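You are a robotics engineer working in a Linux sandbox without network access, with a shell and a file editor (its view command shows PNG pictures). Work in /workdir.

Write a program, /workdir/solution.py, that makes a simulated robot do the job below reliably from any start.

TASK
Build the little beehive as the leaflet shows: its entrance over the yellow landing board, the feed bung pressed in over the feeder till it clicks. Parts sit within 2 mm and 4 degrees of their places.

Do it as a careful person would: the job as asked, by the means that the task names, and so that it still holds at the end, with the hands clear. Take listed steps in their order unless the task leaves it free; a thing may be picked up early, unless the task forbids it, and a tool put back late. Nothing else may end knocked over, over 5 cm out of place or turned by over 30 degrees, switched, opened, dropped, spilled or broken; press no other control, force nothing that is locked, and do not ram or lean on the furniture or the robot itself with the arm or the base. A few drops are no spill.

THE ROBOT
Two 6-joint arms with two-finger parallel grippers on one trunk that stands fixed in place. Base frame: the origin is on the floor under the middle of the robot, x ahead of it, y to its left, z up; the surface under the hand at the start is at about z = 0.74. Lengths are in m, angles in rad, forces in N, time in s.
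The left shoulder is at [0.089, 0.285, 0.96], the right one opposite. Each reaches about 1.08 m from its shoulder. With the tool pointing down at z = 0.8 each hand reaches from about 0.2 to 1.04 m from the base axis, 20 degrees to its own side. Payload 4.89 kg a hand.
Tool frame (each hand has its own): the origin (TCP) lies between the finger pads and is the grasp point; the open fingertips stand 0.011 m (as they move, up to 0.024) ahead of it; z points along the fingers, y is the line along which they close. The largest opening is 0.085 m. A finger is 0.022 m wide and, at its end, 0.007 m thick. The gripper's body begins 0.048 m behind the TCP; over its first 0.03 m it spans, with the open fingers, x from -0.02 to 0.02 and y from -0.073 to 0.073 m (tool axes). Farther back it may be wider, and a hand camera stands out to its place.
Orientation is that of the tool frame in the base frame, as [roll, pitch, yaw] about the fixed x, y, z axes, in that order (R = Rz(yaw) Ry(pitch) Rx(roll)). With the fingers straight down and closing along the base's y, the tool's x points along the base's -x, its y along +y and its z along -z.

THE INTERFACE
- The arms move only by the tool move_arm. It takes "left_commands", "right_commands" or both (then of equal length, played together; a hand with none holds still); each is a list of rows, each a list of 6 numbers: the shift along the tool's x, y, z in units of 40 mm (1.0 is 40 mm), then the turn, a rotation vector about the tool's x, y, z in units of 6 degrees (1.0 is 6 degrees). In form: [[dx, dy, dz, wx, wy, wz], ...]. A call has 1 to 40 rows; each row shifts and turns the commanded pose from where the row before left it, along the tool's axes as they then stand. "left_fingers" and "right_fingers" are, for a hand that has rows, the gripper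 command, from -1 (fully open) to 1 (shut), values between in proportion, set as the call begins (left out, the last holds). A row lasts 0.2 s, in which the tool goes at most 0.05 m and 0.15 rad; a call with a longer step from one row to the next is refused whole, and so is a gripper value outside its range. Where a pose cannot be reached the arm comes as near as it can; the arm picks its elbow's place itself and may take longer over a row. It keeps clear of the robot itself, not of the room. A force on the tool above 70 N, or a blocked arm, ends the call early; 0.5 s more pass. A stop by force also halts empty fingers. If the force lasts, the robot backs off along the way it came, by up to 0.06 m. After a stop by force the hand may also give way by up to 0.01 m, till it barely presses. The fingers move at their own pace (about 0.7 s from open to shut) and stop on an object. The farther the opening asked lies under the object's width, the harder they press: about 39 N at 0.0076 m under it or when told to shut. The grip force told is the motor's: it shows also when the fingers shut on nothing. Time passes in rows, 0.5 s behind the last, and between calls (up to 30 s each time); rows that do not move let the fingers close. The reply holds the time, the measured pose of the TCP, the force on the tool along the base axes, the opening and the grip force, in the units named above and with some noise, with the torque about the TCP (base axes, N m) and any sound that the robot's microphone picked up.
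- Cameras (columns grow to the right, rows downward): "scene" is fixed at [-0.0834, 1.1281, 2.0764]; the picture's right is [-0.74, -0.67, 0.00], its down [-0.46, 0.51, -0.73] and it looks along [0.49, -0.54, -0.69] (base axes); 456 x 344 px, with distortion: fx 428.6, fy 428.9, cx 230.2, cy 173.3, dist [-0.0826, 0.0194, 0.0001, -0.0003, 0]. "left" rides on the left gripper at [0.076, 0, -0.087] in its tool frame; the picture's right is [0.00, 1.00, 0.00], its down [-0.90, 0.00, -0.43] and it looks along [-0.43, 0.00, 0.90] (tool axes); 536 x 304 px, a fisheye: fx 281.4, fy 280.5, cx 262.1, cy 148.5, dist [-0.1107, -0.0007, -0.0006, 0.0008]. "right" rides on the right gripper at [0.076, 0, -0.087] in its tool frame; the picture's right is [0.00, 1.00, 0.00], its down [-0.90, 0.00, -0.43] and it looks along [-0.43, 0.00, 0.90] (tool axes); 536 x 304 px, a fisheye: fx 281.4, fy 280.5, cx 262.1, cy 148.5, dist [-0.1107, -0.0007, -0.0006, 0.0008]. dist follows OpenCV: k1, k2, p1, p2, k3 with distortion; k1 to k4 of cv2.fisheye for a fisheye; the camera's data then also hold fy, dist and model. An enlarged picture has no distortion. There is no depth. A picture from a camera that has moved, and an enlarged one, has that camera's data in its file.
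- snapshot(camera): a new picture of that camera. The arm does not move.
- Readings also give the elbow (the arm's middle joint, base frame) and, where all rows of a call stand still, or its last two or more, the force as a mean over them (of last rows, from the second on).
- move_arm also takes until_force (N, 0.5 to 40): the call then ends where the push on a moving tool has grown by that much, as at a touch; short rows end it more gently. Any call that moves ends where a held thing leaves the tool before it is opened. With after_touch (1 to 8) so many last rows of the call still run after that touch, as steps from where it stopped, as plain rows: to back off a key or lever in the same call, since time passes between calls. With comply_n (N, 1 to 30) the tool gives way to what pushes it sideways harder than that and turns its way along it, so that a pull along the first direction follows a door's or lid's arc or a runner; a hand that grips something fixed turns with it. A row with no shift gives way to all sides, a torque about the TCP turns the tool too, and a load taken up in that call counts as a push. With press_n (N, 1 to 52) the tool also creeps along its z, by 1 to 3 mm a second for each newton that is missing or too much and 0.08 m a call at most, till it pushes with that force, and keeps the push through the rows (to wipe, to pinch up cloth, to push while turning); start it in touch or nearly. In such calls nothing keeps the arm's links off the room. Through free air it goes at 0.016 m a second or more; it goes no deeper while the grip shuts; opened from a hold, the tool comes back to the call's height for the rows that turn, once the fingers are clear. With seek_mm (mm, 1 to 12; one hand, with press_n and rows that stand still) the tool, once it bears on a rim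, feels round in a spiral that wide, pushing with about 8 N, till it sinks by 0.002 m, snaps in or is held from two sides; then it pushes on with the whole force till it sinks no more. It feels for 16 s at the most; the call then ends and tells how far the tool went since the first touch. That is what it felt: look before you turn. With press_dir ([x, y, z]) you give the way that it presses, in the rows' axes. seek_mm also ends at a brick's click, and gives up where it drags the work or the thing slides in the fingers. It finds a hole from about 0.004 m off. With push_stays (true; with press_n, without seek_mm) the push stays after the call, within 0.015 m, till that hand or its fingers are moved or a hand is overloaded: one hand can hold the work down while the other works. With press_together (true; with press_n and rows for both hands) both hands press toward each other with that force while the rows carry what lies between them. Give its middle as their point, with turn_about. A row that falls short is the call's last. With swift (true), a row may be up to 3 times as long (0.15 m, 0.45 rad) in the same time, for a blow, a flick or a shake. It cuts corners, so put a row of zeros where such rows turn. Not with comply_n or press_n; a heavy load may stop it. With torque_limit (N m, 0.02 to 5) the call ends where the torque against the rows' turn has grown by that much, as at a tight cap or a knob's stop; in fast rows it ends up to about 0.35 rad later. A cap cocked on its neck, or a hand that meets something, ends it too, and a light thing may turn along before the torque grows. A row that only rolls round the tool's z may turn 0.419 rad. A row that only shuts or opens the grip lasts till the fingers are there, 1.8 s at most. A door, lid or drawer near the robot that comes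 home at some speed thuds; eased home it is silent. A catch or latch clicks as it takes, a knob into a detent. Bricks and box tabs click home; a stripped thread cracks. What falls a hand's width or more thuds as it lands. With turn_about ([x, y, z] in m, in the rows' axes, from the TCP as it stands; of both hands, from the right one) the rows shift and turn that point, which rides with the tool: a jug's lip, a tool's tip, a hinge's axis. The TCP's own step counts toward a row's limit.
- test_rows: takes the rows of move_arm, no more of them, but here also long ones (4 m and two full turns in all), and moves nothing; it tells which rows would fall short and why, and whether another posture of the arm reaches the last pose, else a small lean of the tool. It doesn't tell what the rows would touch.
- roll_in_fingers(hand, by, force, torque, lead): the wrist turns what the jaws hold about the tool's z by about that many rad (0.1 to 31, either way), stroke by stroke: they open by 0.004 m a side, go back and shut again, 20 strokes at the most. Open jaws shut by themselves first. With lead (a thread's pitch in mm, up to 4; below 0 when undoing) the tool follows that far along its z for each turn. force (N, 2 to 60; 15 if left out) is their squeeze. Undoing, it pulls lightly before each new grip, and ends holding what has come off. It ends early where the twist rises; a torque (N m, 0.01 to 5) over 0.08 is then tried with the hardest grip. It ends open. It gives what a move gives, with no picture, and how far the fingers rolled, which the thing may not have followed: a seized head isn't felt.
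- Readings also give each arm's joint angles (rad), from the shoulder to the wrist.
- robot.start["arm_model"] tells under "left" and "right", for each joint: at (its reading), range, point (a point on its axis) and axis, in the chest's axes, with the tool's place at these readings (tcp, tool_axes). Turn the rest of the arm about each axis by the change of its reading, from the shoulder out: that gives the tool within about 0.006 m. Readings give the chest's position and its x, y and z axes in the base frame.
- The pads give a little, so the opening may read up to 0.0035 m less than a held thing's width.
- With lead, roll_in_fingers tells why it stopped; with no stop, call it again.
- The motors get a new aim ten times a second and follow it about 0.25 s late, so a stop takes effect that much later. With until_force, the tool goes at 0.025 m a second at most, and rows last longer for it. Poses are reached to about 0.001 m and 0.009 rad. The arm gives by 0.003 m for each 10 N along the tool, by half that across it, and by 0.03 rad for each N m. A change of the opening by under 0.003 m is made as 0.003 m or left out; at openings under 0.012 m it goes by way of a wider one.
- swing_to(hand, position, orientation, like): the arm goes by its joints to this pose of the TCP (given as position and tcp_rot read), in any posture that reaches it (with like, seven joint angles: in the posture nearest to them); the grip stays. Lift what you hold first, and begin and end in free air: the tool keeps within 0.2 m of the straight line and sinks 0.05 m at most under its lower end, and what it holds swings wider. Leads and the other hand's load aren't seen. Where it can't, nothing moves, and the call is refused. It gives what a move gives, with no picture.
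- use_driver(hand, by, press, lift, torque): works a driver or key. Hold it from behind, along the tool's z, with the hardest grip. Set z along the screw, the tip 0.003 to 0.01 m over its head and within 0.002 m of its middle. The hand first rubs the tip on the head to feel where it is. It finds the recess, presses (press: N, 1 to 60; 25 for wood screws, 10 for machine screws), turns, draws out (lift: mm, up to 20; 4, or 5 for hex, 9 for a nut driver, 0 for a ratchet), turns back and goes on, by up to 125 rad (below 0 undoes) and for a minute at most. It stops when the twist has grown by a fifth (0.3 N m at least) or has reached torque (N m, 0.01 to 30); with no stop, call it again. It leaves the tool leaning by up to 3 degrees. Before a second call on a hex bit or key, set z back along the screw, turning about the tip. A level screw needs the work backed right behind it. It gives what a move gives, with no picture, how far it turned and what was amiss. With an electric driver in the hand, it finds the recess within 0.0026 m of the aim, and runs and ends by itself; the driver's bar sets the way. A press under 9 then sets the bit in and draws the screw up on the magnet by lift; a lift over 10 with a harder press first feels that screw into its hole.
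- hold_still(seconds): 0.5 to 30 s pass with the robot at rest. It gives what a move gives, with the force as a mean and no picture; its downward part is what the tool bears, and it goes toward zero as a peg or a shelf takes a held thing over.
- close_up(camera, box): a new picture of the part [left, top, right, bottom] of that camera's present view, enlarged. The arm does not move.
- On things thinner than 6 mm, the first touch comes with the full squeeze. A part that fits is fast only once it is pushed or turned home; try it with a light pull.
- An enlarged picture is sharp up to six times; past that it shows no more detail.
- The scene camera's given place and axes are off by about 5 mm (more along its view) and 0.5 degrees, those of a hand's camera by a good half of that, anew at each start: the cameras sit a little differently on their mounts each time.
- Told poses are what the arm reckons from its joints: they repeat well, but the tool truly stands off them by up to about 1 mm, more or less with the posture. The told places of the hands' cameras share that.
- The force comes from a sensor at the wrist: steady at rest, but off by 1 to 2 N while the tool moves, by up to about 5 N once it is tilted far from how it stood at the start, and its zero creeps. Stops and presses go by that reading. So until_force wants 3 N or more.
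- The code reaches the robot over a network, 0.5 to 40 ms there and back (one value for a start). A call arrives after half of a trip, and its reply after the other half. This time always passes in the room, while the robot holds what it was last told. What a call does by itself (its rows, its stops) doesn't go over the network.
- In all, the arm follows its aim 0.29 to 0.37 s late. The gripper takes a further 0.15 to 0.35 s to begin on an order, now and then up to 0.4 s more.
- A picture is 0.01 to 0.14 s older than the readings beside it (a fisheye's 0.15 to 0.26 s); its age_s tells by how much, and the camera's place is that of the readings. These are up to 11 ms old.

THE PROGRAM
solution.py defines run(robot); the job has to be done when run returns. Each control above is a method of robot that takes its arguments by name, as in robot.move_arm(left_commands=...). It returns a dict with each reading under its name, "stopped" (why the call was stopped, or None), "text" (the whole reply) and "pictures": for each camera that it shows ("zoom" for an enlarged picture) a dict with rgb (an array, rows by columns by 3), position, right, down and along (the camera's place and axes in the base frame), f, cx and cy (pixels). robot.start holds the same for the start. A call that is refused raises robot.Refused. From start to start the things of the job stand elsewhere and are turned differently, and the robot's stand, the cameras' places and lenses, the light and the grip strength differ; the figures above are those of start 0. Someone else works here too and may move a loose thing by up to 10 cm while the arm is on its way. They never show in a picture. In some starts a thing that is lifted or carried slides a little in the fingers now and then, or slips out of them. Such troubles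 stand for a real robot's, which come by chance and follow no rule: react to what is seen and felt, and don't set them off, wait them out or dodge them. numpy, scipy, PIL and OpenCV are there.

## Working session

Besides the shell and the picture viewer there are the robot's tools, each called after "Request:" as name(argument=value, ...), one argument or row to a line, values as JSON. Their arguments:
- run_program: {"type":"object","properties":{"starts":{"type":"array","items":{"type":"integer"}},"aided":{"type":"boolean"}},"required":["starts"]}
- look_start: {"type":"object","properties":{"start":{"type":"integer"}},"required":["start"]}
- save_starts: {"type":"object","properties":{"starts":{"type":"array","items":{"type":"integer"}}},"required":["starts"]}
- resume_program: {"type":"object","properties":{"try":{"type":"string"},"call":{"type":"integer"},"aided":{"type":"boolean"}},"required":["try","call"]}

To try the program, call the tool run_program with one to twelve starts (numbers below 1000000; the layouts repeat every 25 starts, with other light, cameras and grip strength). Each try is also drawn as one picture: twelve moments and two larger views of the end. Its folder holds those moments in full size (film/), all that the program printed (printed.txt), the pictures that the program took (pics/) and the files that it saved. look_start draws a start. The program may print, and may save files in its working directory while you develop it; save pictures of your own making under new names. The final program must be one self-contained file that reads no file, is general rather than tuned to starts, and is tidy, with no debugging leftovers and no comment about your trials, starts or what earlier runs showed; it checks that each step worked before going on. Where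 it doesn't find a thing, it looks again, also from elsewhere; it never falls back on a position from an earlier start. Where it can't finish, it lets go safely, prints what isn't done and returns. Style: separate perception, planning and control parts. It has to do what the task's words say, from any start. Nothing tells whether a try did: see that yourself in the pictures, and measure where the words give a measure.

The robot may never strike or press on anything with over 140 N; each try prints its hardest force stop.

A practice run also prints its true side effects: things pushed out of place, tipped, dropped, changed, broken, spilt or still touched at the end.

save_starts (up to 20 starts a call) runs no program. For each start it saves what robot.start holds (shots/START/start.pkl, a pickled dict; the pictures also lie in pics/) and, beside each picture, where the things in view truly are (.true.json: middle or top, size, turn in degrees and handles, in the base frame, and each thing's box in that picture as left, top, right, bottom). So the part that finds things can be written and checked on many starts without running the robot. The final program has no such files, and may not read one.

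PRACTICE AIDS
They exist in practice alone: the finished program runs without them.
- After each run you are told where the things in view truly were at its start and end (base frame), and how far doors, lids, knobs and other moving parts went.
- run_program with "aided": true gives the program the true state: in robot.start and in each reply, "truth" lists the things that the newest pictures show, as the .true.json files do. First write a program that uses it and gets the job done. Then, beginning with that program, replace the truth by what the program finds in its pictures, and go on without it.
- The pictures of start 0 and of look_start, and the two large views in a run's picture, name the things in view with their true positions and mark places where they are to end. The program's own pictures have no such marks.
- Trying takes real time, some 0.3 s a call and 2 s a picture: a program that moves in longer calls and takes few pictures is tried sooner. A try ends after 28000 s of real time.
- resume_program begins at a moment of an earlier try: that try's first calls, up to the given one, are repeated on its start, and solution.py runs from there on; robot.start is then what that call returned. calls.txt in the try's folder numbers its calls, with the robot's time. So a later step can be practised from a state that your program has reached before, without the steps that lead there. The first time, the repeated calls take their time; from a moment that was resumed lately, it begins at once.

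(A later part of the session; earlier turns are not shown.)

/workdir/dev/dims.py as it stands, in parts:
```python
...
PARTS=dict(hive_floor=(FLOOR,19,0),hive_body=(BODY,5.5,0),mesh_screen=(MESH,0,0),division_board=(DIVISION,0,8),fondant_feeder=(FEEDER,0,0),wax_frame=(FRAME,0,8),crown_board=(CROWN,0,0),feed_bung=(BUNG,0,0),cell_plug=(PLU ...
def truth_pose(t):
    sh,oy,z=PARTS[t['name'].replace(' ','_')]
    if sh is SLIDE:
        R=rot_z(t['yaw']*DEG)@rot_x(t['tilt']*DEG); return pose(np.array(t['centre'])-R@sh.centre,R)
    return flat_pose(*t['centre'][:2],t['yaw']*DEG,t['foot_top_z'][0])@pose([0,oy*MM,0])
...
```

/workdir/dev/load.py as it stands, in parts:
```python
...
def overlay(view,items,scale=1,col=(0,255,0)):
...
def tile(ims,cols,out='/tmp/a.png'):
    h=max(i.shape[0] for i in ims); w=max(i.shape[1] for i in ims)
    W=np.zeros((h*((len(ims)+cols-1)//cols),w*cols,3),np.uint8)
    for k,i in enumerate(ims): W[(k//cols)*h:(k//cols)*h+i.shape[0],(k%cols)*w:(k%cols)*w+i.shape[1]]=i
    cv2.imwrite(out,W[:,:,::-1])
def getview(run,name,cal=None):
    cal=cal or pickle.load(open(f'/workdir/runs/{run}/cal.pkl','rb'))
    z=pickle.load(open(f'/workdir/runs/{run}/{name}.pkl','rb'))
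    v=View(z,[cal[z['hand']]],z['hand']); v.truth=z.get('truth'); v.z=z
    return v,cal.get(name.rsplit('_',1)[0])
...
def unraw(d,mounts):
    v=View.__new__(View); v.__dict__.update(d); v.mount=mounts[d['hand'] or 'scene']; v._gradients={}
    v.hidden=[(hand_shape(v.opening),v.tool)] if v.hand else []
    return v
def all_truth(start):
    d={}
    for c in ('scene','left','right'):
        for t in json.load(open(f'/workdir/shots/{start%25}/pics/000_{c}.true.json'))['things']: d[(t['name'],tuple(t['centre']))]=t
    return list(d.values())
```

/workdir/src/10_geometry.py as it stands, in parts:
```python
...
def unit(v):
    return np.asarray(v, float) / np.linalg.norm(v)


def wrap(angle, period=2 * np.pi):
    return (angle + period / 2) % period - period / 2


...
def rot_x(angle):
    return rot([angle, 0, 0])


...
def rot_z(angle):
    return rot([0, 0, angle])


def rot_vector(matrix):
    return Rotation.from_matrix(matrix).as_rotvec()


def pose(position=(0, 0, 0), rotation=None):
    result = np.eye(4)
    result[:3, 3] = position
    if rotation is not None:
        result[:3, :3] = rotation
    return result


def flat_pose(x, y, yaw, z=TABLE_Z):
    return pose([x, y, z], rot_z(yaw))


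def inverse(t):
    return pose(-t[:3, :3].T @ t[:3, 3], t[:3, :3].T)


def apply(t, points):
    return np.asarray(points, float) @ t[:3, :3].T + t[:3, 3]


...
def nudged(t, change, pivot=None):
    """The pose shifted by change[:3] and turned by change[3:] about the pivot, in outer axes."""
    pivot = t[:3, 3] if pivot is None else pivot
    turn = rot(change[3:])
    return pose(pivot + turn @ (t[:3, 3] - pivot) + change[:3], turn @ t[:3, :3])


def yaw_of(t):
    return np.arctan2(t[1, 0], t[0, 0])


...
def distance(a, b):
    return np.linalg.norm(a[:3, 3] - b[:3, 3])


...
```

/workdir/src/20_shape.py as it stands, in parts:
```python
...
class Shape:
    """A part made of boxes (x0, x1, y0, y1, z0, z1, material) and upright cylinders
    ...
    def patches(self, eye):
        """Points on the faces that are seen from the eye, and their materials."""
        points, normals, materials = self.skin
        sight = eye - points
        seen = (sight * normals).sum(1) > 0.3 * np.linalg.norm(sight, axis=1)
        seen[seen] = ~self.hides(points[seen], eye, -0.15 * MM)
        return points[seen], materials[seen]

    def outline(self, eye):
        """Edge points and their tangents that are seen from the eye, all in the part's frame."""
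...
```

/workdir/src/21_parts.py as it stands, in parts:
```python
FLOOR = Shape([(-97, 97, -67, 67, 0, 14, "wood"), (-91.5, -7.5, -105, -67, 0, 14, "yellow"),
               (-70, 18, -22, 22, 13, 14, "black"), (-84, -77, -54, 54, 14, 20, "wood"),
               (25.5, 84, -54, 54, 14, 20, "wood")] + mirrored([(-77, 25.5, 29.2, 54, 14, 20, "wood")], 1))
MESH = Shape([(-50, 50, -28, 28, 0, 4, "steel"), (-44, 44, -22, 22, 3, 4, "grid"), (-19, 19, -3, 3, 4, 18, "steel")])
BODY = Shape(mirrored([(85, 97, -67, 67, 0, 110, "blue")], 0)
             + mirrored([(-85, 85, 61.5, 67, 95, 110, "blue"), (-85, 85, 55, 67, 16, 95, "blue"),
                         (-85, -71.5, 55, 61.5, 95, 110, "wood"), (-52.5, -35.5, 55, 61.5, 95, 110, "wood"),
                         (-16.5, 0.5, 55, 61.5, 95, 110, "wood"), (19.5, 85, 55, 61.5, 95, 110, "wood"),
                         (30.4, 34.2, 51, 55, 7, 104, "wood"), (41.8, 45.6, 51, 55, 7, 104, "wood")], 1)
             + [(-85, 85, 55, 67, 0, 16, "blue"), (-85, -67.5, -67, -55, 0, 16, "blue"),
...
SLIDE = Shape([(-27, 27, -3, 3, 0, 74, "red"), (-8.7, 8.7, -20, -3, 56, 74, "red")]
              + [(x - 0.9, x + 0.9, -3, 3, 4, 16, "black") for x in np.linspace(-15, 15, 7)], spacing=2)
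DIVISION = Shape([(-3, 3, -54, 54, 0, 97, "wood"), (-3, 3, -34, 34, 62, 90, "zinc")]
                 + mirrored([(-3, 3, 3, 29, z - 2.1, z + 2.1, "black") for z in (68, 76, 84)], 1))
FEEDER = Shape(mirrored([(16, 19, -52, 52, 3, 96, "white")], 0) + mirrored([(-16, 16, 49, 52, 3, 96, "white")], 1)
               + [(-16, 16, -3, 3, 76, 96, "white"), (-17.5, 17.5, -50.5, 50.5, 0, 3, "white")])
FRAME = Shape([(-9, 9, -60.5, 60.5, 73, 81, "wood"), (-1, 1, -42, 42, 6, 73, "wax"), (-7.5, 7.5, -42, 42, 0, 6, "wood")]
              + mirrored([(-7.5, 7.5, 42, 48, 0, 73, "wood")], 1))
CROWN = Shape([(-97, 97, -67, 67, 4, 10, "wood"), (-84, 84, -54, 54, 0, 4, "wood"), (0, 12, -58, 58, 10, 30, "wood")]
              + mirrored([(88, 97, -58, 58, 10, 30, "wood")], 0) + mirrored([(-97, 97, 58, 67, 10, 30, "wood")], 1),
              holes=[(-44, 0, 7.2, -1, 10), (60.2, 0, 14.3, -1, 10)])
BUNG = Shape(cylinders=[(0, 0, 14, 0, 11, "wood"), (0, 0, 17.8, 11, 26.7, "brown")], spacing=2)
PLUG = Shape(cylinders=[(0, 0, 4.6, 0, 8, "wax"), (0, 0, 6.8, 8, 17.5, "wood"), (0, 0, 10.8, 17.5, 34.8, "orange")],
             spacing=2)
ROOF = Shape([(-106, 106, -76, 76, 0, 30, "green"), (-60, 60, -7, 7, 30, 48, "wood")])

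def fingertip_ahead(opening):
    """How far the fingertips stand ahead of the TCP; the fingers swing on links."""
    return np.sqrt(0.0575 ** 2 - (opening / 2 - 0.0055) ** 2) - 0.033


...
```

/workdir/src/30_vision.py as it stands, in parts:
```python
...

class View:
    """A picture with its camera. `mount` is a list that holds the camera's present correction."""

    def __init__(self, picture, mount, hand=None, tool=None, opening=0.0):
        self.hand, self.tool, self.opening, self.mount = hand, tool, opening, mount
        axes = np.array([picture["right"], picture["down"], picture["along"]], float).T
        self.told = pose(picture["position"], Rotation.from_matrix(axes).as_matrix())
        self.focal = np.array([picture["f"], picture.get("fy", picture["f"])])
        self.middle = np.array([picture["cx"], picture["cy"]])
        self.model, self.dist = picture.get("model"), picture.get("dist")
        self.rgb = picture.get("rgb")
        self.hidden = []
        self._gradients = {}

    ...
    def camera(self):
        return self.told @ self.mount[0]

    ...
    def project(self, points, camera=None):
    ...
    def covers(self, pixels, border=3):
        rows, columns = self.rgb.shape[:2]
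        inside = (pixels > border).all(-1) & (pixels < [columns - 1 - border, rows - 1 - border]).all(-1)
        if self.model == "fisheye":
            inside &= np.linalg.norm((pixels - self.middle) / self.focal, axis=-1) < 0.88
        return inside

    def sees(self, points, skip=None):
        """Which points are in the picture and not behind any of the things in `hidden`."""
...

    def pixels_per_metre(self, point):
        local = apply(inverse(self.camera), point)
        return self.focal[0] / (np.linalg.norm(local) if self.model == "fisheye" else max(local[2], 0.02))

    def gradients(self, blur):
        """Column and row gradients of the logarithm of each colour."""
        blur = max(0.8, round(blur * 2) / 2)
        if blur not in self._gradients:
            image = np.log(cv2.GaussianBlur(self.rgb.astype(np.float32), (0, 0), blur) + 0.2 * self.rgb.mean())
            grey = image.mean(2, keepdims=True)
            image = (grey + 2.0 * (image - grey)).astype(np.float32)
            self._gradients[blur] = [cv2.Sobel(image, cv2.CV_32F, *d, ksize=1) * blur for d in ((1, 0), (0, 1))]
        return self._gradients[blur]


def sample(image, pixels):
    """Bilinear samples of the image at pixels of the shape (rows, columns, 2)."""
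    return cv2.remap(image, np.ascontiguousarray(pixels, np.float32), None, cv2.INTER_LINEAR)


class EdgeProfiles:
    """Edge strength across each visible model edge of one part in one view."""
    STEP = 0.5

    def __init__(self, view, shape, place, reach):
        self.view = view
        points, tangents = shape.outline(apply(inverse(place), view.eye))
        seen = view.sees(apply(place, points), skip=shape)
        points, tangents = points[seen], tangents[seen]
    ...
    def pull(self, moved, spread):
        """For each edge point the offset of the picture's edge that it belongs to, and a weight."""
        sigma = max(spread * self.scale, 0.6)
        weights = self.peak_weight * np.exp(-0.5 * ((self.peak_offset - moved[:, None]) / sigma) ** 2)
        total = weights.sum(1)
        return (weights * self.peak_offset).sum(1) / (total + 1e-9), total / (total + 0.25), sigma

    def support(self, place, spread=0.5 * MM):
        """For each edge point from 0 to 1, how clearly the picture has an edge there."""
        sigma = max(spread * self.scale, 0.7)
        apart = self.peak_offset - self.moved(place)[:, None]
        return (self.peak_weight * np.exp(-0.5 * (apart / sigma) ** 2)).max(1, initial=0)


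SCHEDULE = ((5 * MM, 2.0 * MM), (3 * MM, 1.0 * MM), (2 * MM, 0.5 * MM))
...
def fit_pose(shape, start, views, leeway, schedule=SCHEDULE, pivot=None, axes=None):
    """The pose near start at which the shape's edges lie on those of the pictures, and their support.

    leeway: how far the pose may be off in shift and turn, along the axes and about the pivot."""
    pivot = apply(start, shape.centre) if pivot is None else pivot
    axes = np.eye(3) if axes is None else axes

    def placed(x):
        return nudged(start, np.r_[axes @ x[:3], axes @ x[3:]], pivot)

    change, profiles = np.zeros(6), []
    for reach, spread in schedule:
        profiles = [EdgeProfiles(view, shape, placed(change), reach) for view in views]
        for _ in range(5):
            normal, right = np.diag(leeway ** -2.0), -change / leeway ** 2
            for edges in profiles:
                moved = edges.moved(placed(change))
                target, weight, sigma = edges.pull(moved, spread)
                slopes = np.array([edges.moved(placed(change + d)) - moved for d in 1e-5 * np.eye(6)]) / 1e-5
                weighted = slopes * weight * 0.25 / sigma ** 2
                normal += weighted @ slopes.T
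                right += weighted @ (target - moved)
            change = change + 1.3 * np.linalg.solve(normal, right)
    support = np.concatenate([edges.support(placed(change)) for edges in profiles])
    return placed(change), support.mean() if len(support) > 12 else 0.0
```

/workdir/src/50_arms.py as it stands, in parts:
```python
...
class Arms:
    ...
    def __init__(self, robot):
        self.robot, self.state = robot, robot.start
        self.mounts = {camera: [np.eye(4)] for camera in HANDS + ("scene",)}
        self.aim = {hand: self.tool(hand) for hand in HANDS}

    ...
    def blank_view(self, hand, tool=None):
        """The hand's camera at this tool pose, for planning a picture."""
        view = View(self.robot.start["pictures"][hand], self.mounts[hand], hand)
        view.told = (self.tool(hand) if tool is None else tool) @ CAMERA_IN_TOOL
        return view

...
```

View /tmp/a.png

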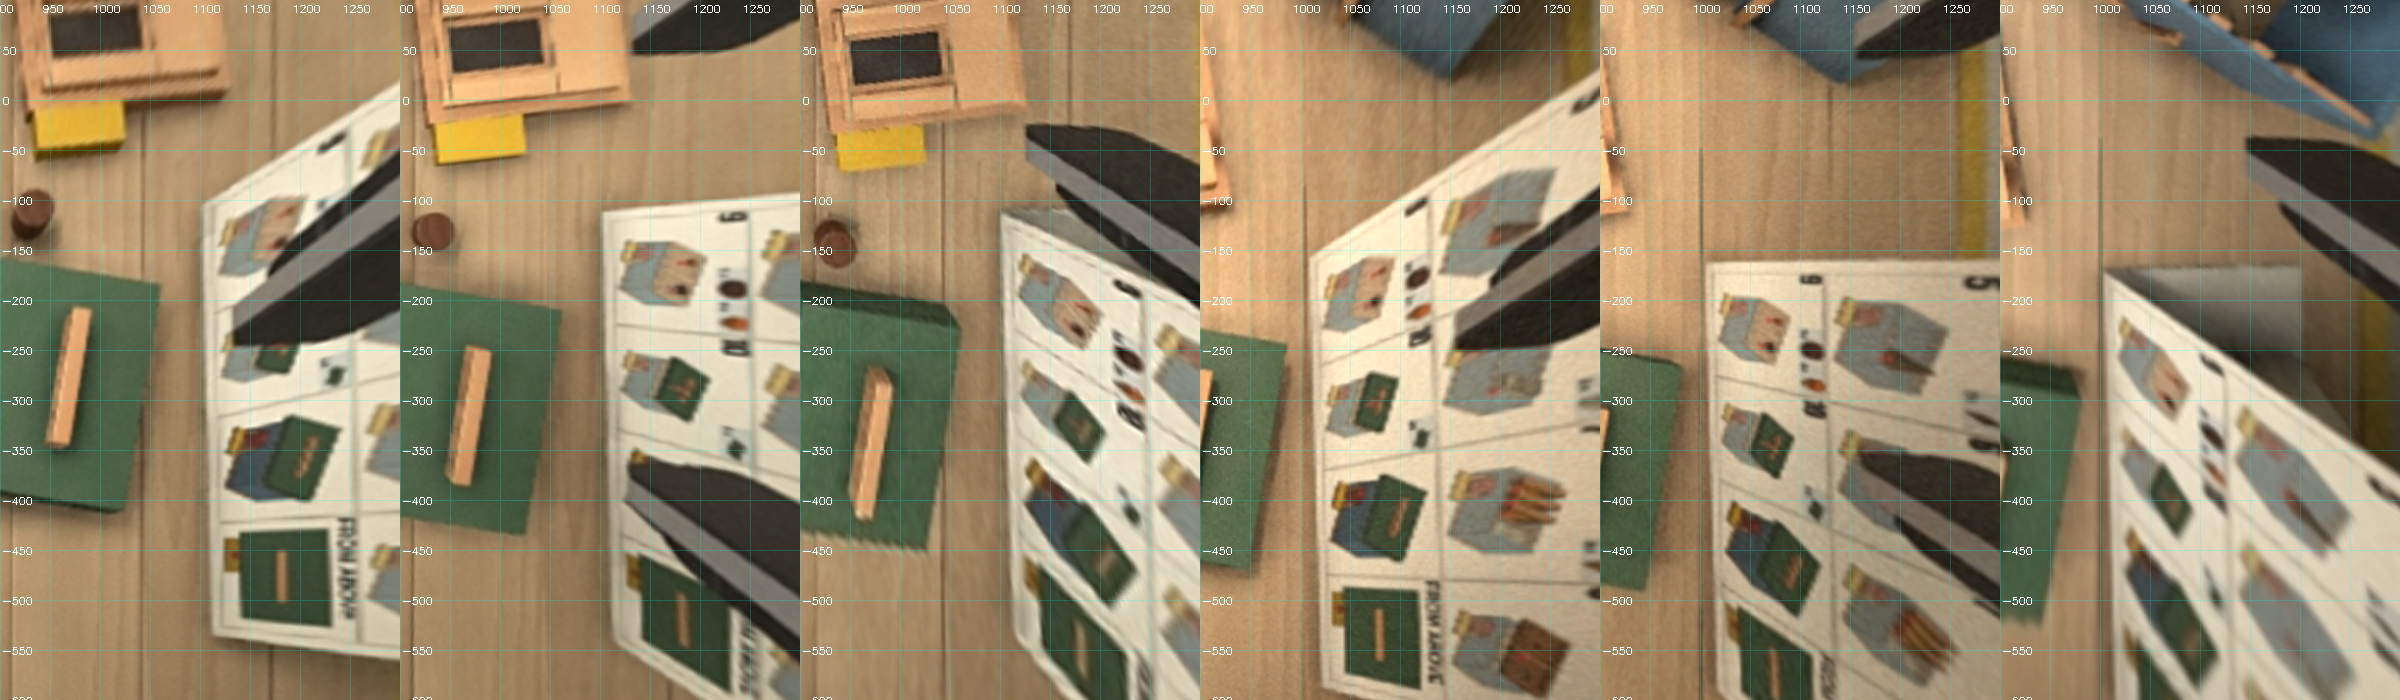

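```bash
cd /workdir; python3 - <<'E'
s=open('src/30_vision.py').read()
s=s.replace('''class View:
    """A picture with its camera. `mount` is a list that holds the camera's present correction."""

    def __init__(self, picture, mount, hand=None, tool=None, opening=0.0):
        self.hand, self.tool, self.opening, self.mount = hand, tool, opening, mount
''','''# Colour of each material against the table's: log red/green, log green/blue and log brightness,
# then how far each of the three may stray.
TONES = {
    "table": (0.0, 0.0, 0.0, 0.05, 0.07, 0.6), "wood": (0.09, 0.05, 0.2, 0.05, 0.07, 0.5),
    "orange": (0.48, 0.52, 0.0, 0.15, 0.2, 0.7), "red": (0.68, 0.03, -0.3, 0.2, 0.14, 0.8),
    "brown": (0.23, 0.06, -0.45, 0.06, 0.08, 0.35), "white": (-0.13, -0.13, 0.4, 0.05, 0.07, 0.6),
    "blue": (-0.39, -0.37, -0.3, 0.13, 0.13, 0.8), "green": (-0.4, 0.02, -0.4, 0.12, 0.12, 0.7),
    "yellow": (0.05, 0.77, 0.0, 0.08, 0.2, 0.7), "wax": (0.18, 0.7, -0.5, 0.15, 0.35, 0.8),
    "steel": (-0.19, -0.22, 0.0, 0.05, 0.06, 0.5), "grid": (-0.19, -0.22, -0.1, 0.05, 0.06, 0.5),
    "black": (0.0, -0.05, -0.9, 0.4, 0.3, 0.4), "zinc": (-0.05, -0.05, -0.4, 0.15, 0.2, 0.6),
}


class Camera:
    """What has been learnt about a camera: how it sits on its mount and how it sees the table."""

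    def __init__(self):
        self.mount = np.eye(4)
        self.table_tone = np.array([0.21, 0.32, 0.0])


class View:
    """A picture with the place of its camera."""

    def __init__(self, picture, source, hand=None, tool=None, opening=0.0):
        self.source, self.hand, self.tool, self.opening = source, hand, tool, opening
''')
s=s.replace("return self.told @ self.mount[0]","return self.told @ self.source.mount")
s=s.replace('''        return self._gradients[blur]
''','''        return self._gradients[blur]

    @functools.cached_property
    def tones(self):
        """The picture as log red/green, log green/blue and log brightness against the usual one."""
        image = np.log(cv2.GaussianBlur(self.rgb.astype(np.float32), (0, 0), 0.9) + 3)
        rows, columns = image.shape[:2]
        brightness = image.mean(2)
        brightness -= np.percentile(brightness[:3 * rows // 4, columns // 6:5 * columns // 6], 60)
        return np.dstack([image[..., 0] - image[..., 1], image[..., 1] - image[..., 2], brightness])

    def likeness(self, tones, material):
        """From 0 to 1, how well tones of this picture match the material."""
        usual, stray = np.reshape(TONES[material], (2, 3))
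        return np.exp(-0.5 * (((tones - self.source.table_tone - usual) / stray) ** 2).sum(-1)).astype(np.float32)
''')
s+='''def colour_match(shape, place, views):
    """From 0 to 1, how well the faces of the shape have their colours in the pictures."""
    matches = {}
    for view in views:
        points, materials = shape.patches(apply(inverse(place), view.eye))
        points = apply(place, points)
        seen = view.sees(points, skip=shape)
        for material in np.unique(materials[seen]):
            tones = sample(view.tones, view.project(points[seen & (materials == material)])[None])[0]
            matches.setdefault(material, []).extend(view.likeness(tones, material))
    weights = [np.sqrt(len(values)) for values in matches.values()]
    return np.average([np.mean(values) for values in matches.values()], weights=weights) if matches else 0.0


'''
open('src/30_vision.py','w').write(s)
s=open('src/50_arms.py').read()
s=s.replace('self.mounts = {camera: [np.eye(4)] for camera in HANDS + ("scene",)}','self.cameras = {hand: Camera() for hand in HANDS}').replace('self.mounts[hand]','self.cameras[hand]')
open('src/50_arms.py','w').write(s)
s=open('src/21_parts.py').read()
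s=s.replace('''

def fingertip_ahead''','''RACK = Shape([(-107, 107, -48, 48, 0, 8, "table")]
             + [(x - 3, x + 3, -50, 50, 8, 22, "wood") for x in (-104, -89, -61.5, -38.5, -15.5, 7.5, 30.5, 53.5, 80, 96)])
BLOCK = Shape([(-24, 24, -50, 50, 0, 24, "wood")], cylinders=[(0, 22, 14.6, 23, 24.1, "black"), (0, -28, 7.5, 23, 24.1, "black")])
LEAFLET_FOOT = Shape([(0, 8, -212, 212, 0, 1, "white")])
LEAFLET = Shape([(25 * k, 200 - 25 * k, -212, 212, 0, 68 * (k + 1), "white") for k in range(4)])


def fingertip_ahead''')
open('src/21_parts.py','w').write(s)
s=open('dev/load.py').read()
s=s.replace("v=View(z,[cal[z['hand']]],z['hand']);","c=Camera(); c.mount=cal[z['hand']]; v=View(z,c,z['hand']);").replace("v.mount=mounts[d['hand'] or 'scene']","v.source=mounts[d['hand']]")
open('dev/load.py','w').write(s)
E
cat > src/31_search.py <<'E'
# ======================================================================================
# Perception: searching an area for a part
# ======================================================================================


def table_tone(views):
    """The usual colour of the table's top in these pictures."""
    spots = np.array(list(itertools.product(np.arange(0.68, 1.0, 0.01), np.arange(-0.5, 0.5, 0.01), [TABLE_Z])))
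    tones = np.vstack([sample(view.tones, view.project(spots[view.sees(spots)])[None])[0] for view in views])
    tone = np.median(tones, axis=0)
    for width in (0.1, 0.06, 0.04):
        tone = np.median(tones[np.abs(tones - tone)[:, :2].max(1) < width], axis=0)
    return tone * [1, 1, 0]


class Overlay:
    """Pictures laid over each other on level planes. What stands at a plane's height comes out sharp."""
    CELL = 3 * MM
    LEVEL = 4 * MM
    DIRECTIONS = 12

    def __init__(self, views, low, high, margin=0.14):
        self.views, self.pad = views, int(margin / self.CELL)
        self.origin = np.asarray(low[:2]) - self.pad * self.CELL
        self.size = np.ceil((np.asarray(high[:2]) - low[:2]) / self.CELL).astype(int)
        cells = np.indices(self.size + 2 * self.pad).transpose(1, 2, 0)
        self.grid = self.origin + self.CELL * cells
        self.masks = [self._clear_pixels(view) for view in views]
        self.tensors = [self._edge_tensor(view) for view in views]
        for name in ("_plane", "_edges", "edge", "colour"):
            setattr(self, name, functools.lru_cache(maxsize=3 if name == "_plane" else 150)(getattr(self, name)))

    @staticmethod
    def _clear_pixels(view):
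        mask = view.covers(np.indices(view.rgb.shape[1::-1]).T).astype(np.float32)
        for shape, place in view.hidden:
            for low, high in zip(shape.low, shape.high):
                points = apply(place, list(itertools.product(*np.linspace(low, high, 3).T)))
                points = points[apply(inverse(view.camera), points)[:, 2] > 0.01]
                if len(points):
                    cv2.fillConvexPoly(mask, cv2.convexHull(view.project(points).astype(np.int32)), 0)
        return cv2.erode(mask, np.ones((5, 5)))

    def _edge_tensor(self, view):
        scale = view.focal[0] / max(0.1, view.eye[2] - TABLE_Z)
        gx, gy = view.gradients(1.2 * MM * scale)
        tensor = np.dstack([(gx * gx).sum(2), (gx * gy).sum(2), (gy * gy).sum(2)])
        tensor /= tensor[..., :1] + tensor[..., 2:] + 0.12 ** 2
        return cv2.GaussianBlur(tensor, (0, 0), 1.5 * MM * scale)

    def _plane(self, level):
        """For each view: where the plane's cells are in the picture, and how much the view counts there."""
        points = np.dstack([self.grid, np.full(self.grid.shape[:2], TABLE_Z + level * self.LEVEL)])
        pixels = [view.project(points).astype(np.float32) for view in self.views]
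        weights = [sample(mask, p) * (abs(view.eye[2] - points[0, 0, 2]) / np.linalg.norm(points - view.eye, axis=2)) ** 6
                   for view, mask, p in zip(self.views, self.masks, pixels)]
        total = sum(weights) + 0.01
        return [(p, (w / total).astype(np.float32)) for p, w in zip(pixels, weights)]

    def colour(self, level, material):
        return sum(weight * sample(view.likeness(view.tones, material), pixels)
                   for view, (pixels, weight) in zip(self.views, self._plane(level)))

    def _edges(self, level):
        """Edge strength times the cosine and the sine of twice the direction of the edge's normal."""
        cosine, sine = 0, 0
        for tensor, (pixels, weight) in zip(self.tensors, self._plane(level)):
            a, b, c = cv2.split(sample(tensor, pixels))
            (ux, vx), (uy, vy) = (cv2.split(np.gradient(pixels, axis=k)) for k in (0, 1))
            xx, yy = a * ux * ux + 2 * b * ux * vx + c * vx * vx, a * uy * uy + 2 * b * uy * vy + c * vy * vy
            xy = a * ux * uy + b * (ux * vy + uy * vx) + c * vx * vy
            share = weight * (a + c) / (xx + yy + 1e-9)
            cosine, sine = cosine + share * (xx - yy), sine + share * 2 * xy
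        return cosine, sine

    def edge(self, level, direction):
        cosine, sine = self._edges(level)
        angle = 2 * np.pi * direction / self.DIRECTIONS
        return np.maximum(0, -float(np.cos(angle)) * cosine - float(np.sin(angle)) * sine)

    def _template(self, shape, rest):
        eye = apply(inverse(rest), [0, 0, 50.0])
        points, tangents = shape.outline(eye)
        tangents = tangents @ rest[:3, :3].T
        level = np.flatnonzero(np.abs(tangents[:, 2]) < 0.7)
        level = level[np.linspace(0, len(level) - 1, min(90, len(level))).astype(int)]
        edges = apply(rest, points[level]), np.arctan2(tangents[level, 1], tangents[level, 0])
        points, materials = shape.patches(eye)
        chosen = []
        for material in np.unique(materials):
            same = np.flatnonzero(materials == material)
            chosen.extend(same[np.linspace(0, len(same) - 1, int(2 * np.sqrt(len(same)))).astype(int)])
        return edges, (apply(rest, points[chosen]), materials[chosen])

    def _gather(self, maps, points):
        total = np.zeros(self.size, np.float32)
        cells = np.clip(self.pad + np.round(points[:, :2] / self.CELL).astype(int), 0, 2 * self.pad)
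        for image, (i, j) in zip(maps, cells):
            total += image[i:i + self.size[0], j:j + self.size[1]]
        return total / len(points)

    def candidates(self, shape, rest, yaws, count):
        """The likeliest poses of the shape, lying like `rest` (a pose over the table) but turned by any of yaws."""
        (edge_points, headings), (patch_points, materials) = self._template(shape, rest)
        edge_levels, patch_levels = (np.round(p[:, 2] / self.LEVEL).astype(int) for p in (edge_points, patch_points))
        for level in np.unique(np.r_[edge_levels, patch_levels]):
            self._edges(level), [self.colour(level, m) for m in materials[patch_levels == level]]
        colours = [self.colour(level, material) for level, material in zip(patch_levels, materials)]
        best, best_yaw = np.zeros(self.size, np.float32), np.zeros(self.size)
        for yaw in yaws:
            directions = np.round((headings + yaw) / np.pi * self.DIRECTIONS).astype(int) % self.DIRECTIONS
            edges = [self.edge(level, direction) for level, direction in zip(edge_levels, directions)]
            score = self._gather(edges, edge_points @ rot_z(yaw).T) * self._gather(colours, patch_points @ rot_z(yaw).T)
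            best_yaw[score > best] = yaw
            best = np.maximum(best, score)
        found = []
        for _ in range(count):
            i, j = np.unravel_index(best.argmax(), best.shape)
            if best[i, j] > 0:
                found.append((float(best[i, j]), flat_pose(*self.grid[i + self.pad, j + self.pad], best_yaw[i, j]) @ rest))
            best[max(0, i - 5):i + 6, max(0, j - 5):j + 6] = 0
        return found


E
cd dev; cat > v.py <<'E'
from load import *
from dims import truth_pose,PARTS
import time
K={'hive floor':(FLOOR,np.eye(4),360),'hive body':(BODY,np.eye(4),180),'mesh screen':(MESH,np.eye(4),180),'fondant feeder':(FEEDER,np.eye(4),180),
'wax frame':(FRAME,pose([0,0,.008]),180),'division board':(DIVISION,pose([0,0,.008]),180),'crown board':(CROWN,np.eye(4),360),'hive roof':(ROOF,np.eye(4),180),
'feed bung':(BUNG,np.eye(4),1),'cell plug':(PLUG,np.eye(4),1),'entrance slide':(SLIDE,pose([0,0.037,0.003],rot_x(73*DEG)),360),'bung block':(BLOCK,np.eye(4),360)}
for s in map(int,sys.argv[1:]):
    m={c:Camera() for c in HANDS}
    d=pickle.load(open(f'/workdir/runs/010_start{s}/data.pkl','rb'))
    vs=[unraw(x,m) for x in d['survey']]
    for h in HANDS: m[h].table_tone=table_tone([v for v in vs if v.hand==h])
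    t0=time.time(); O=Overlay(vs,(0.55,-0.68),(1.2,0.68)); tr=all_truth(s)
    print('start',s,m['left'].table_tone.round(2),m['right'].table_tone.round(2))
    for n,(sh,rest,per) in K.items():
        c=O.candidates(sh,rest,np.arange(0,per,5)*DEG,5 if n=='wax frame' else 3)
        Ts=[truth_pose(t) if n!='bung block' else flat_pose(*t['centre'][:2],t['yaw']*DEG) for t in tr if t['name']==n]
        out=[]
        for sc,T in c:
            e=min(Ts,key=lambda q:distance(q,T)) if Ts else T
            out.append(f"{sc:.3f}({distance(e,T)/MM:.0f},{wrap(yaw_of(T)-yaw_of(e),per*DEG)/DEG:.0f})")
        print('  ',n,*out,round(time.time()-t0,1))
E
python3 v.py 15 19
```

```text
Traceback (most recent call last):
  File "/workdir/dev/v.py", line 12, in <module>
    t0=time.time(); O=Overlay(vs,(0.55,-0.68),(1.2,0.68)); tr=all_truth(s)
                      ~~~~~~~^^^^^^^^^^^^^^^^^^^^^^^^^^^^
  File "solution", line 541, in __init__
  File "solution", line 554, in _clear_pixels
cv2.error: OpenCV(4.12.0) :-1: error: (-5:Bad argument) in function 'fillConvexPoly'
> Overload resolution failed:
>  - Layout of the output array img is incompatible with cv::Mat
>  - Expected Ptr<cv::UMat> for argument 'img'
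```

```bash
cd /workdir; sed -i 's/mask = view.covers(np.indices(view.rgb.shape\[1::-1\]).T).astype(np.float32)/mask = np.ascontiguousarray(view.covers(np.indices(view.rgb.shape[1::-1]).T), np.float32)/' src/31_search.py; cd dev; python3 v.py 15 19 3
```

```text
start 15 [ 0.25  0.37 -0.  ] [0.26 0.39 0.  ]
   hive floor 0.295(3,-2) 0.170(23,-2) 0.145(19,-2) 1.6
   hive body 0.182(3,2) 0.133(15,-3) 0.122(36,2) 3.5
   mesh screen 0.396(3,-1) 0.193(20,4) 0.179(19,-1) 4.3
   fondant feeder 0.260(3,-1) 0.161(536,84) 0.159(574,84) 5.0
   wax frame 0.353(2,-1) 0.277(2,-1) 0.265(21,-1) 0.260(23,-1) 0.257(1,-1) 5.6
   division board 0.367(541,74) 0.333(561,79) 0.329(524,74) 5.9
   crown board 0.232(2,1) 0.146(334,-39) 0.129(20,176) 6.8
   hive roof 0.240(6,-1) 0.154(19,-1) 0.138(18,-1) 7.0
   feed bung 0.236(3,-0) 0.037(19,-0) 0.032(18,-0) 7.5
   cell plug 0.208(4,-0) 0.011(355,-0) 0.010(304,-0) 7.8
   entrance slide 0.110(76,157) 0.098(88,152) 0.079(4,17) 9.6
   bung block 0.165(121,-85) 0.151(442,-115) 0.148(443,-120) 10.0
start 19 [ 0.18  0.24 -0.  ] [0.17 0.26 0.  ]
   hive floor 0.334(4,-1) 0.209(19,-1) 0.197(25,-1) 1.8
   hive body 0.125(9,-4) 0.113(35,1) 0.080(53,-4) 3.7
   mesh screen 0.355(0,-2) 0.223(18,-2) 0.204(18,-2) 4.5
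   fondant feeder 0.317(1,1) 0.181(18,-4) 0.169(20,1) 5.2
   wax frame 0.474(2,0) 0.387(5,0) 0.369(16,0) 0.357(5,0) 0.349(20,0) 5.7
   division board 0.362(423,85) 0.351(394,-90) 0.344(450,85) 6.1
   crown board 0.301(2,0) 0.186(19,-180) 0.180(303,-120) 6.8
   hive roof 0.419(4,1) 0.317(15,1) 0.299(22,1) 7.1
   feed bung 0.343(2,-0) 0.050(195,-0) 0.046(341,-0) 7.5
   cell plug 0.307(3,0) 0.013(16,0) 0.006(780,0) 7.8
   entrance slide 0.321(2,0) 0.167(58,175) 0.149(20,-5) 9.4
   bung block 0.244(1,0) 0.187(236,-95) 0.185(451,150) 9.8
start 3 [ 0.23  0.34 -0.  ] [0.24 0.34 0.  ]
   hive floor 0.374(7,-1) 0.240(23,-1) 0.212(14,-1) 1.7
   hive body 0.182(6,0) 0.117(35,0) 0.099(14,0) 3.6
   mesh screen 0.389(4,0) 0.195(16,5) 0.179(21,0) 4.3
   fondant feeder 0.310(4,-2) 0.215(472,13) 0.203(489,8) 4.9
   wax frame 0.532(4,-3) 0.426(4,2) 0.394(21,-3) 0.388(16,-3) 0.379(6,-3) 5.5
   division board 0.423(480,-83) 0.417(513,-83) 0.388(462,-83) 5.8
   crown board 0.245(4,1) 0.203(335,-4) 0.184(19,-4) 6.6
   hive roof 0.461(5,-3) 0.301(23,-3) 0.269(21,2) 6.8
   feed bung 0.271(5,-0) 0.064(137,-0) 0.063(296,-0) 7.2
   cell plug 0.373(4,-0) 0.010(16,-0) 0.006(296,-0) 7.5
   entrance slide 0.207(6,2) 0.103(50,172) 0.092(31,17) 9.1
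   bung block 0.247(4,0) 0.207(439,-95) 0.196(90,-90) 9.5
```

```bash
cd /workdir; python3 - <<'E'
s=open('src/30_vision.py').read()
s=s.replace('''def colour_match(''','''def calibrate(standing, views):
    """Corrects how the hand cameras sit on their mounts, from pictures of parts that stand on the table.

    standing: a list of [shape, pose]; the poses are refined along with the cameras."""
    sources = list({id(view.source): view.source for view in views}.values())
    leeway = np.r_[np.tile([3 * MM, 3 * MM, 6 * MM, 0.4 * DEG, 0.4 * DEG, 0.4 * DEG], len(sources)),
                   np.tile([20 * MM, 20 * MM, 10 * DEG], len(standing))]
    mounts, places = [source.mount for source in sources], [place for _, place in standing]

    def mounted(c, x):
        return mounts[c] @ pose(x[:3], rot(x[3:]))

    def placed(k, x):
        return nudged(places[k], np.array([x[0], x[1], 0, 0, 0, x[2]]))

    change = np.zeros(len(leeway))
    for reach, spread in ((9 * MM, 4 * MM), (7 * MM, 3 * MM)) + SCHEDULE + SCHEDULE[-1:]:
        pairs = []
        for (k, (shape, place)), view in itertools.product(enumerate(standing), views):
            if view.covers(view.project(apply(place, shape.centre))) and view.slant(place[:3, 3]) < 50 * DEG:
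                c = sources.index(view.source)
                slots = np.r_[6 * c + np.arange(6), 6 * len(sources) + 3 * k + np.arange(3)]
                pairs.append((EdgeProfiles(view, shape, place, reach), c, k, slots))
        for _ in range(3):
            normal, right = np.diag(leeway ** -2.0), -change / leeway ** 2
            for edges, c, k, slots in pairs:
                matrix, vector = edges.equations(
                    lambda x: edges.moved(placed(k, x[6:]), edges.view.told @ mounted(c, x[:6])), change[slots], spread)
                normal[np.ix_(slots, slots)] += matrix
                right[slots] += vector
            change = change + 1.3 * np.linalg.solve(normal, right)
        for c, source in enumerate(sources):
            source.mount = mounted(c, change[6 * c:6 * c + 6])
        for k, entry in enumerate(standing):
            entry[1] = placed(k, change[6 * len(sources) + 3 * k:])


def colour_match(''')
s=s.replace('''                moved = edges.moved(placed(change))
                target, weight, sigma = edges.pull(moved, spread)
                slopes = np.array([edges.moved(placed(change + d)) - moved for d in 1e-5 * np.eye(6)]) / 1e-5
                weighted = slopes * weight * 0.25 / sigma ** 2
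                normal += weighted @ slopes.T
                right += weighted @ (target - moved)
''','''                matrix, vector = edges.equations(lambda x: edges.moved(placed(x)), change, spread)
                normal, right = normal + matrix, right + vector
''')
s=s.replace('''    def support(self, place''','''    def equations(self, moved_at, x, spread):
        """Normal equations for the step from x that brings the edge points onto the picture's edges."""
        moved = moved_at(x)
        target, weight, sigma = self.pull(moved, spread)
        slopes = np.array([moved_at(x + d) - moved for d in 1e-5 * np.eye(len(x))]) / 1e-5
        weighted = slopes * weight * 0.25 / sigma ** 2
        return weighted @ slopes.T, weighted @ (target - moved)

    def support(self, place''')
s=s.replace('''    def pixels_per_metre(''','''    def slant(self, point):
        """How far from straight down the camera looks at the point."""
        return np.arccos(unit(self.eye - point)[2])

    def pixels_per_metre(''')
open('src/30_vision.py','w').write(s)
E
cd dev; cat > v2.py <<'E'
from load import *
from dims import truth_pose,PARTS
import time
rng=np.random.default_rng(0)
for s in map(int,sys.argv[2:]):
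    m={c:Camera() for c in HANDS}
    d=pickle.load(open(f'/workdir/runs/010_start{s}/data.pkl','rb'))
    vs=[unraw(x,m) for x in d['survey']]; cs=[unraw(x,m) for x in d['cal']]
    T=[(t['name'],PARTS[t['name'].replace(' ','_')][0],truth_pose(t)) for t in all_truth(s) if t['name'].replace(' ','_') in PARTS and t['name'] not in ('entrance slide','feed bung','cell plug')]
    st=[[sh,nudged(p,np.r_[rng.normal(0,2*MM,2),0,0,0,rng.normal(0,1*DEG)])] for _,sh,p in T]
    use={'s':vs,'c':cs,'b':vs+cs}[sys.argv[1]]
    for v in use: v.hidden+=[(sh,p) for sh,p in st]
    t0=time.time(); calibrate(st,use)
    print(s,round(time.time()-t0,1),*[np.r_[m[h].mount[:3,3]/MM,rot_vector(m[h].mount[:3,:3])/DEG].round(2) for h in HANDS])
    print('   ',*[f"{n.split()[-1][:4]}{((q-p)[:2,3]/MM).round(1)}" for (n,_,p),(_,q) in zip(T,st)])
E
python3 v2.py b 15 5 17 19 6 3; python3 v2.py s 15 5 17; python3 v2.py c 15 5 17
```

```text
15 5.9 [ 0.82 -3.81  3.29 -0.05 -0.15 -0.03] [ 0.43  0.17  2.08 -0.4   0.03 -0.26]
    floo[-1.2 -0.8] scre[-0.4 -0.7] body[-0.3 -1.2] boar[-0.4 -0.6] fram[-0.8 -0.4] fram[-0.4 -0.8] fram[-0.8 -0.2] feed[-1.  -1.1] boar[-1.  -0.4] roof[-1.1 -0.7]
5 4.2 [-4.15  3.3  -3.32  0.24  0.78 -0.25] [ 0.2  -1.81 -0.92 -0.02 -0.15  0.12]
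    floo[ 2.6 -2.6] scre[ 1.9 -2.4] body[ 1.8 -1.9] boar[ 3.1 -2.3] fram[0.9 0.3] fram[ 1.2 -0.4] fram[ 1.7 -1.2] feed[ 2.5 -0.8] boar[ 2.2 -1.2] roof[ 2.5 -2.8]
17 4.3 [-1.76 -0.6   2.61  0.31  0.07 -0.83] [-6.31 -2.48 -1.6  -0.17  0.45 -0.34]
    floo[ 4.2 -4.1] scre[ 2.8 -5.1] body[ 4.8 -1.3] boar[ 2.2 -1.9] fram[ 0.5 -1.2] fram[ 1.1 -1.2] fram[ 1.1 -1.3] feed[ 2.6 -5.5] boar[-2.3 -6. ] roof[ 6.6 -4.8]
19 4.0 [-0.89  0.36 -3.42 -0.18  0.08 -0.2 ] [-0.87 -2.31 -2.76 -0.41  0.13 -0.28]
    floo[ 0.2 -2.7] scre[ 0.4 -1.4] body[ 1.1 -1.2] boar[-0.  -0.7] fram[ 0.  -0.1] fram[-0.  -0.4] fram[-0.1 -0.6] feed[-0.5 -2.3] boar[ 0.1 -2.3] roof[ 0.2 -2.8]
6 4.4 [-0.04 -0.15 -4.06 -0.13 -0.09  0.08] [-1.11  0.62  6.42 -0.01  0.06 -0.11]
    floo[-0.5 -1.9] scre[ 0.7 -1.3] body[ 0.8 -0.4] boar[ 0.8 -1.3] fram[ 1.5 -1.3] fram[ 1.5 -1.4] fram[ 1.2 -1.4] feed[ 0.4 -0.4] boar[ 1.  -0.6] roof[-0.9 -2. ]
3 4.1 [ 3.39 -0.52 -5.21 -0.17  0.16  0.2 ] [ 3.28 -1.25 -0.25  0.09  0.05 -0.4 ]
    floo[ 0.4 -2.1] scre[-0.6  0.8] body[0.8 0.5] boar[-0.1  0.3] fram[-0.2  0.4] fram[-0.1 -0.4] fram[-0.2 -0.2] feed[-0.5 -0. ] boar[-0.4  0.2] roof[-0.1 -0.9]
15 3.5 [ 0.38  0.66  4.98  0.07 -0.23 -0.03] [-0.48  3.45  3.08 -0.42 -0.08 -0.27]
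    floo[ 2.7 -2.2] scre[ 3.3 -2.3] body[ 3.8 -2.2] boar[ 3.3 -2.1] fram[ 3.1 -1.7] fram[ 3.3 -2.7] fram[ 2.7 -1.7] feed[ 3.  -2.2] boar[ 2.9 -2.3] roof[ 2.6 -2.6]
5 3.3 [ 0.43 -3.63 -7.21  0.23  0.62 -0.33] [ 0.17 -4.23 -6.19  0.46 -0.01  0.05]
    floo[-5.2 -0.3] scre[-5.8 -0.9] body[-5.9  1.5] boar[-4.8  1. ] fram[-6.7  3.8] fram[-5.9  2.7] fram[-5.3  1.7] feed[-5.2  1.8] boar[-5.3 -2.2] roof[-4.8 -1.8]
17 3.3 [ 1.45 -4.8  -2.24  0.2   0.07 -0.69] [-5.11 -8.06 -5.19 -0.17  0.44 -0.2 ]
    floo[-1.7 -2.3] scre[-2.3 -3.5] body[0.2 1.7] boar[-2.9  0.3] fram[-3.   3.3] fram[-3.1  2.9] fram[-2.3  2.2] feed[-2.8 -3.3] boar[-10.4  -5.3] roof[ 0.1 -3.6]
15 1.6 [ 1.07 -3.91  5.04 -0.06 -0.22 -0.11] [0.01 2.12 2.24 0.05 0.11 0.04]
    floo[ 0.3 -0.3] scre[ 0.2 -1.1] body[2.6 1.9] boar[-0.6  0.1] fram[-0.6 -0.7] fram[-0.3 -0.8] fram[-0.8 -0. ] feed[ 2.7 -1.3] boar[-1.  -0.3] roof[-1.8 -0.9]
5 1.5 [ 0.85  3.58  0.66  0.33 -0.14  0.32] [ 0.21 -2.57 -0.04 -0.27 -0.13  0.24]
    floo[-2.  -0.4] scre[1.1 0.4] body[-1.3 -0.3] boar[-0.3 -0.9] fram[ 0.9 -0.6] fram[ 0.4 -0.4] fram[ 0.6 -0.3] feed[-2.4 -0. ] boar[ 2.1 -0.8] roof[ 1.4 -2.4]
17 1.1 [-1.77 -0.77  4.29  0.32 -0.04 -0.33] [-1.87 -0.26  0.51  0.15  1.27 -1.01]
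    floo[-0.9 -2.3] scre[-1.   0.7] body[3.2 2.6] boar[-0.3  0. ] fram[ 0.8 -2. ] fram[ 0.4 -1.5] fram[ 0.4 -0.8] feed[-1.3 -0.8] boar[-2.2  3.9] roof[ 2.6 -1.5]
```

```bash
cd /workdir/dev; cat > v3.py <<'E'
from load import *
from dims import truth_pose,PARTS
import time
for s in map(int,sys.argv[1:]):
    d=pickle.load(open(f'/workdir/runs/010_start{s}/data.pkl','rb'))
    T=[(t['name'],PARTS[t['name'].replace(' ','_')][0],truth_pose(t)) for t in all_truth(s) if t['name'].replace(' ','_') in PARTS and t['name'] not in ('entrance slide','feed bung','cell plug')]
    for key in ('survey','cal'):
      m={c:Camera() for c in HANDS}; use=[unraw(x,m) for x in d[key]]
      for v in use: v.hidden+=[(sh,p) for _,sh,p in T]
      for h in HANDS:
        x=np.zeros(6); lee=np.array([5*MM]*3+[.5*DEG]*3)
        for reach,spread in [(14,6),(10,4),(8,3),(6,2),(4,1.5),(3,1),(2,.5)]:
            m[h].mount=pose(x[:3],rot(x[3:]))
            P=[(EdgeProfiles(v,sh,p,reach*MM),p) for v in use if v.hand==h for _,sh,p in T if v.covers(v.project(apply(p,sh.centre))) and v.slant(p[:3,3])<50*DEG]
            for it in range(8):
                N=np.diag(lee**-2); r=-x/lee**2
                for e,p in P:
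                    a,b=e.equations(lambda x:e.moved(p,e.view.told@pose(x[:3],rot(x[3:]))),x,spread*MM); N=N+a; r=r+b
                x=x+1.7*np.linalg.solve(N,r)
        m[h].mount=pose(x[:3],rot(x[3:]))
        print(s,key,h,np.r_[x[:3]/MM,x[3:]/DEG].round(2),np.concatenate([e.support(p) for e,p in P]).mean().round(2))
E
python3 v3.py 15 5 17 19
```

```text
15 survey left [ 2.47 -2.34  3.58  0.06 -0.22 -0.07] 0.61
15 survey right [ 1.62  0.63  1.84 -0.46 -0.04 -0.3 ] 0.62
15 cal left [ 1.41 -5.03  4.   -0.28 -0.22 -0.34] 0.61
15 cal right [-3.01 -1.08  2.36 -0.71  0.62 -0.09] 0.62
5 survey left [-0.65  0.54 -3.92  0.09  0.56 -0.22] 0.52
5 survey right [ 1.92 -1.71 -2.46  0.22 -0.12  0.11] 0.57
5 cal left [0.3  3.32 2.16 0.32 0.03 0.16] 0.61
5 cal right [ 5.61  6.33 -0.46  1.74 -0.83 -0.03] 0.51
17 survey left [ 5.800e-01 -1.449e+01 -1.280e+00 -1.440e+00 -1.000e-02 -3.200e-01] 0.41
17 survey right [-1.24 -7.69 -2.39 -0.19  0.33  0.03] 0.57
17 cal left [-2.88  1.99  2.67  0.84  0.33 -0.12] 0.5
17 cal right [-2.84 -3.56 -1.44  0.51  0.79  0.08] 0.51
19 survey left [ 0.7  -0.38 -2.33 -0.26  0.02 -0.18] 0.53
19 survey right [ 4.05 -0.6  -3.44 -0.21 -0.14 -0.35] 0.57
19 cal left [-0.99  0.21 -1.74 -0.2   0.14 -0.16] 0.65
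19 cal right [-4.2  -8.38 -2.71 -1.23  0.91  0.17] 0.54
```

```bash
cd /workdir/dev; cat > v3.py <<'E'
from load import *
from dims import truth_pose,PARTS
import time
def best_shift(e,reach):
    sig=max(0.7,0.5*MM*e.scale)
    W=(e.peak_weight[:,None,:]*np.exp(-0.5*((e.peak_offset[:,None,:]-e.offsets[None,:,None])/sig)**2)).max(2)
    r=reach*e.scale; t=np.arange(-r,r,sig/1.5); D=np.array(list(itertools.product(t,t)))
    idx=np.clip(np.round((D@e.normals.T-e.offsets[0])/e.STEP).astype(int),0,len(e.offsets)-1)
    sc=W[np.arange(len(W)),idx].mean(1); k=sc.argmax()
    far=np.linalg.norm(D-D[k],axis=1)>3*sig
    return D[k],sc[k],sc[far].max()
s=int(sys.argv[1])
d=pickle.load(open(f'/workdir/runs/010_start{s}/data.pkl','rb'))
T=[(t['name'],PARTS[t['name'].replace(' ','_')][0],truth_pose(t)) for t in all_truth(s) if t['name'].replace(' ','_') in PARTS and t['name'] not in ('entrance slide','feed bung','cell plug')]
m={c:Camera() for c in HANDS}; ims=[]
for i,x in enumerate(d['survey']+d['cal']):
    v=unraw(x,m); v.hidden+=[(sh,p) for _,sh,p in T]; out=[]
    for n,sh,p in T:
        if v.covers(v.project(apply(p,sh.centre))) and v.slant(p[:3,3])<50*DEG:
            e=EdgeProfiles(v,sh,p,15*MM)
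            if len(e.points)<40: continue
            D,a,b=best_shift(e,12*MM); out.append(f"{n.split()[-1][:4]}{(D/e.scale/MM).round(1)} {a:.2f}/{b:.2f}")
    print(i,v.hand,*out)
    if i in (2,4): ims.append(overlay(v,[(sh,p) for _,sh,p in T],3))
tile(ims,1)
E
python3 v3.py 17
```

```text
0 left boar[3.4 2.6] 0.44/0.42 fram[-0.1  9.5] 0.80/0.76 fram[2.4 4. ] 0.66/0.65 fram[2.5 3.3] 0.60/0.55 feed[ 5.6 -0.3] 0.58/0.56
1 right floo[-2.1  5.3] 0.58/0.45 scre[-1.3  7.2] 0.75/0.68 boar[-1.   8.2] 0.55/0.53 fram[-3.1  6.7] 0.73/0.67 feed[-2.2  6.2] 0.66/0.45 boar[-1.3  6.3] 0.63/0.49 roof[0.5 6.7] 0.54/0.49
2 left floo[-4.3  0.8] 0.55/0.45 scre[-5.3  1.4] 0.61/0.52 boar[-2.1  2.9] 0.44/0.39 fram[-2.1  2.9] 0.45/0.41 fram[-2.6  2.1] 0.35/0.32 fram[-2.3  4.5] 0.46/0.40 feed[-3.7  1.1] 0.61/0.46 boar[-4.7  1.6] 0.66/0.53
3 right floo[-5.6  5. ] 0.57/0.46 scre[-3.1  5.9] 0.67/0.62 feed[-3.  7.] 0.62/0.56 boar[-4.5  5.9] 0.62/0.50 roof[-5.2  5.8] 0.55/0.48
4 left floo[-1.7  3.5] 0.66/0.53 body[-1.8  7.6] 0.50/0.35 boar[-9.6  5.7] 0.61/0.61 fram[1.4 6.1] 0.46/0.43 fram[2.7 5.3] 0.48/0.44 fram[2.2 5.9] 0.64/0.63
5 right floo[-1.4  9.2] 0.59/0.46 roof[-1.1  8.4] 0.57/0.43
6 left floo[-0.6 -0.6] 0.66/0.56 body[1.3 2.3] 0.54/0.45 boar[0.8 0.1] 0.44/0.43 fram[0.8 0.8] 0.64/0.62 fram[-0.1  0.6] 0.58/0.56 fram[ 1.1 -4.4] 0.56/0.55
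7 right floo[-0.8  6.2] 0.59/0.47 body[-2.9  5.3] 0.60/0.53 boar[0.6 7.4] 0.60/0.54 fram[-2.4 10. ] 0.49/0.43 fram[-9.3  1.5] 0.61/0.55 roof[-1.   6.3] 0.65/0.56
8 left boar[ 0.3 -0.3] 0.61/0.56 fram[1.3 1.3] 0.57/0.52 fram[1.7 0.7] 0.68/0.62 fram[9.7 3.3] 0.68/0.67
9 right boar[-1.   4.7] 0.59/0.50
10 left boar[  7.  -11.7] 0.86/0.86 fram[0.3 4.3] 0.60/0.50 fram[0.7 3. ] 0.60/0.55 fram[1.  2.7] 0.59/0.54
11 right boar[-2.3  7.7] 0.59/0.54
12 left boar[0.3 3.3] 0.62/0.55 fram[4.7 5. ] 0.62/0.61 fram[2.7 4. ] 0.51/0.50 fram[1.3 3.3] 0.57/0.50
13 right boar[1.3 6.7] 0.50/0.42
```

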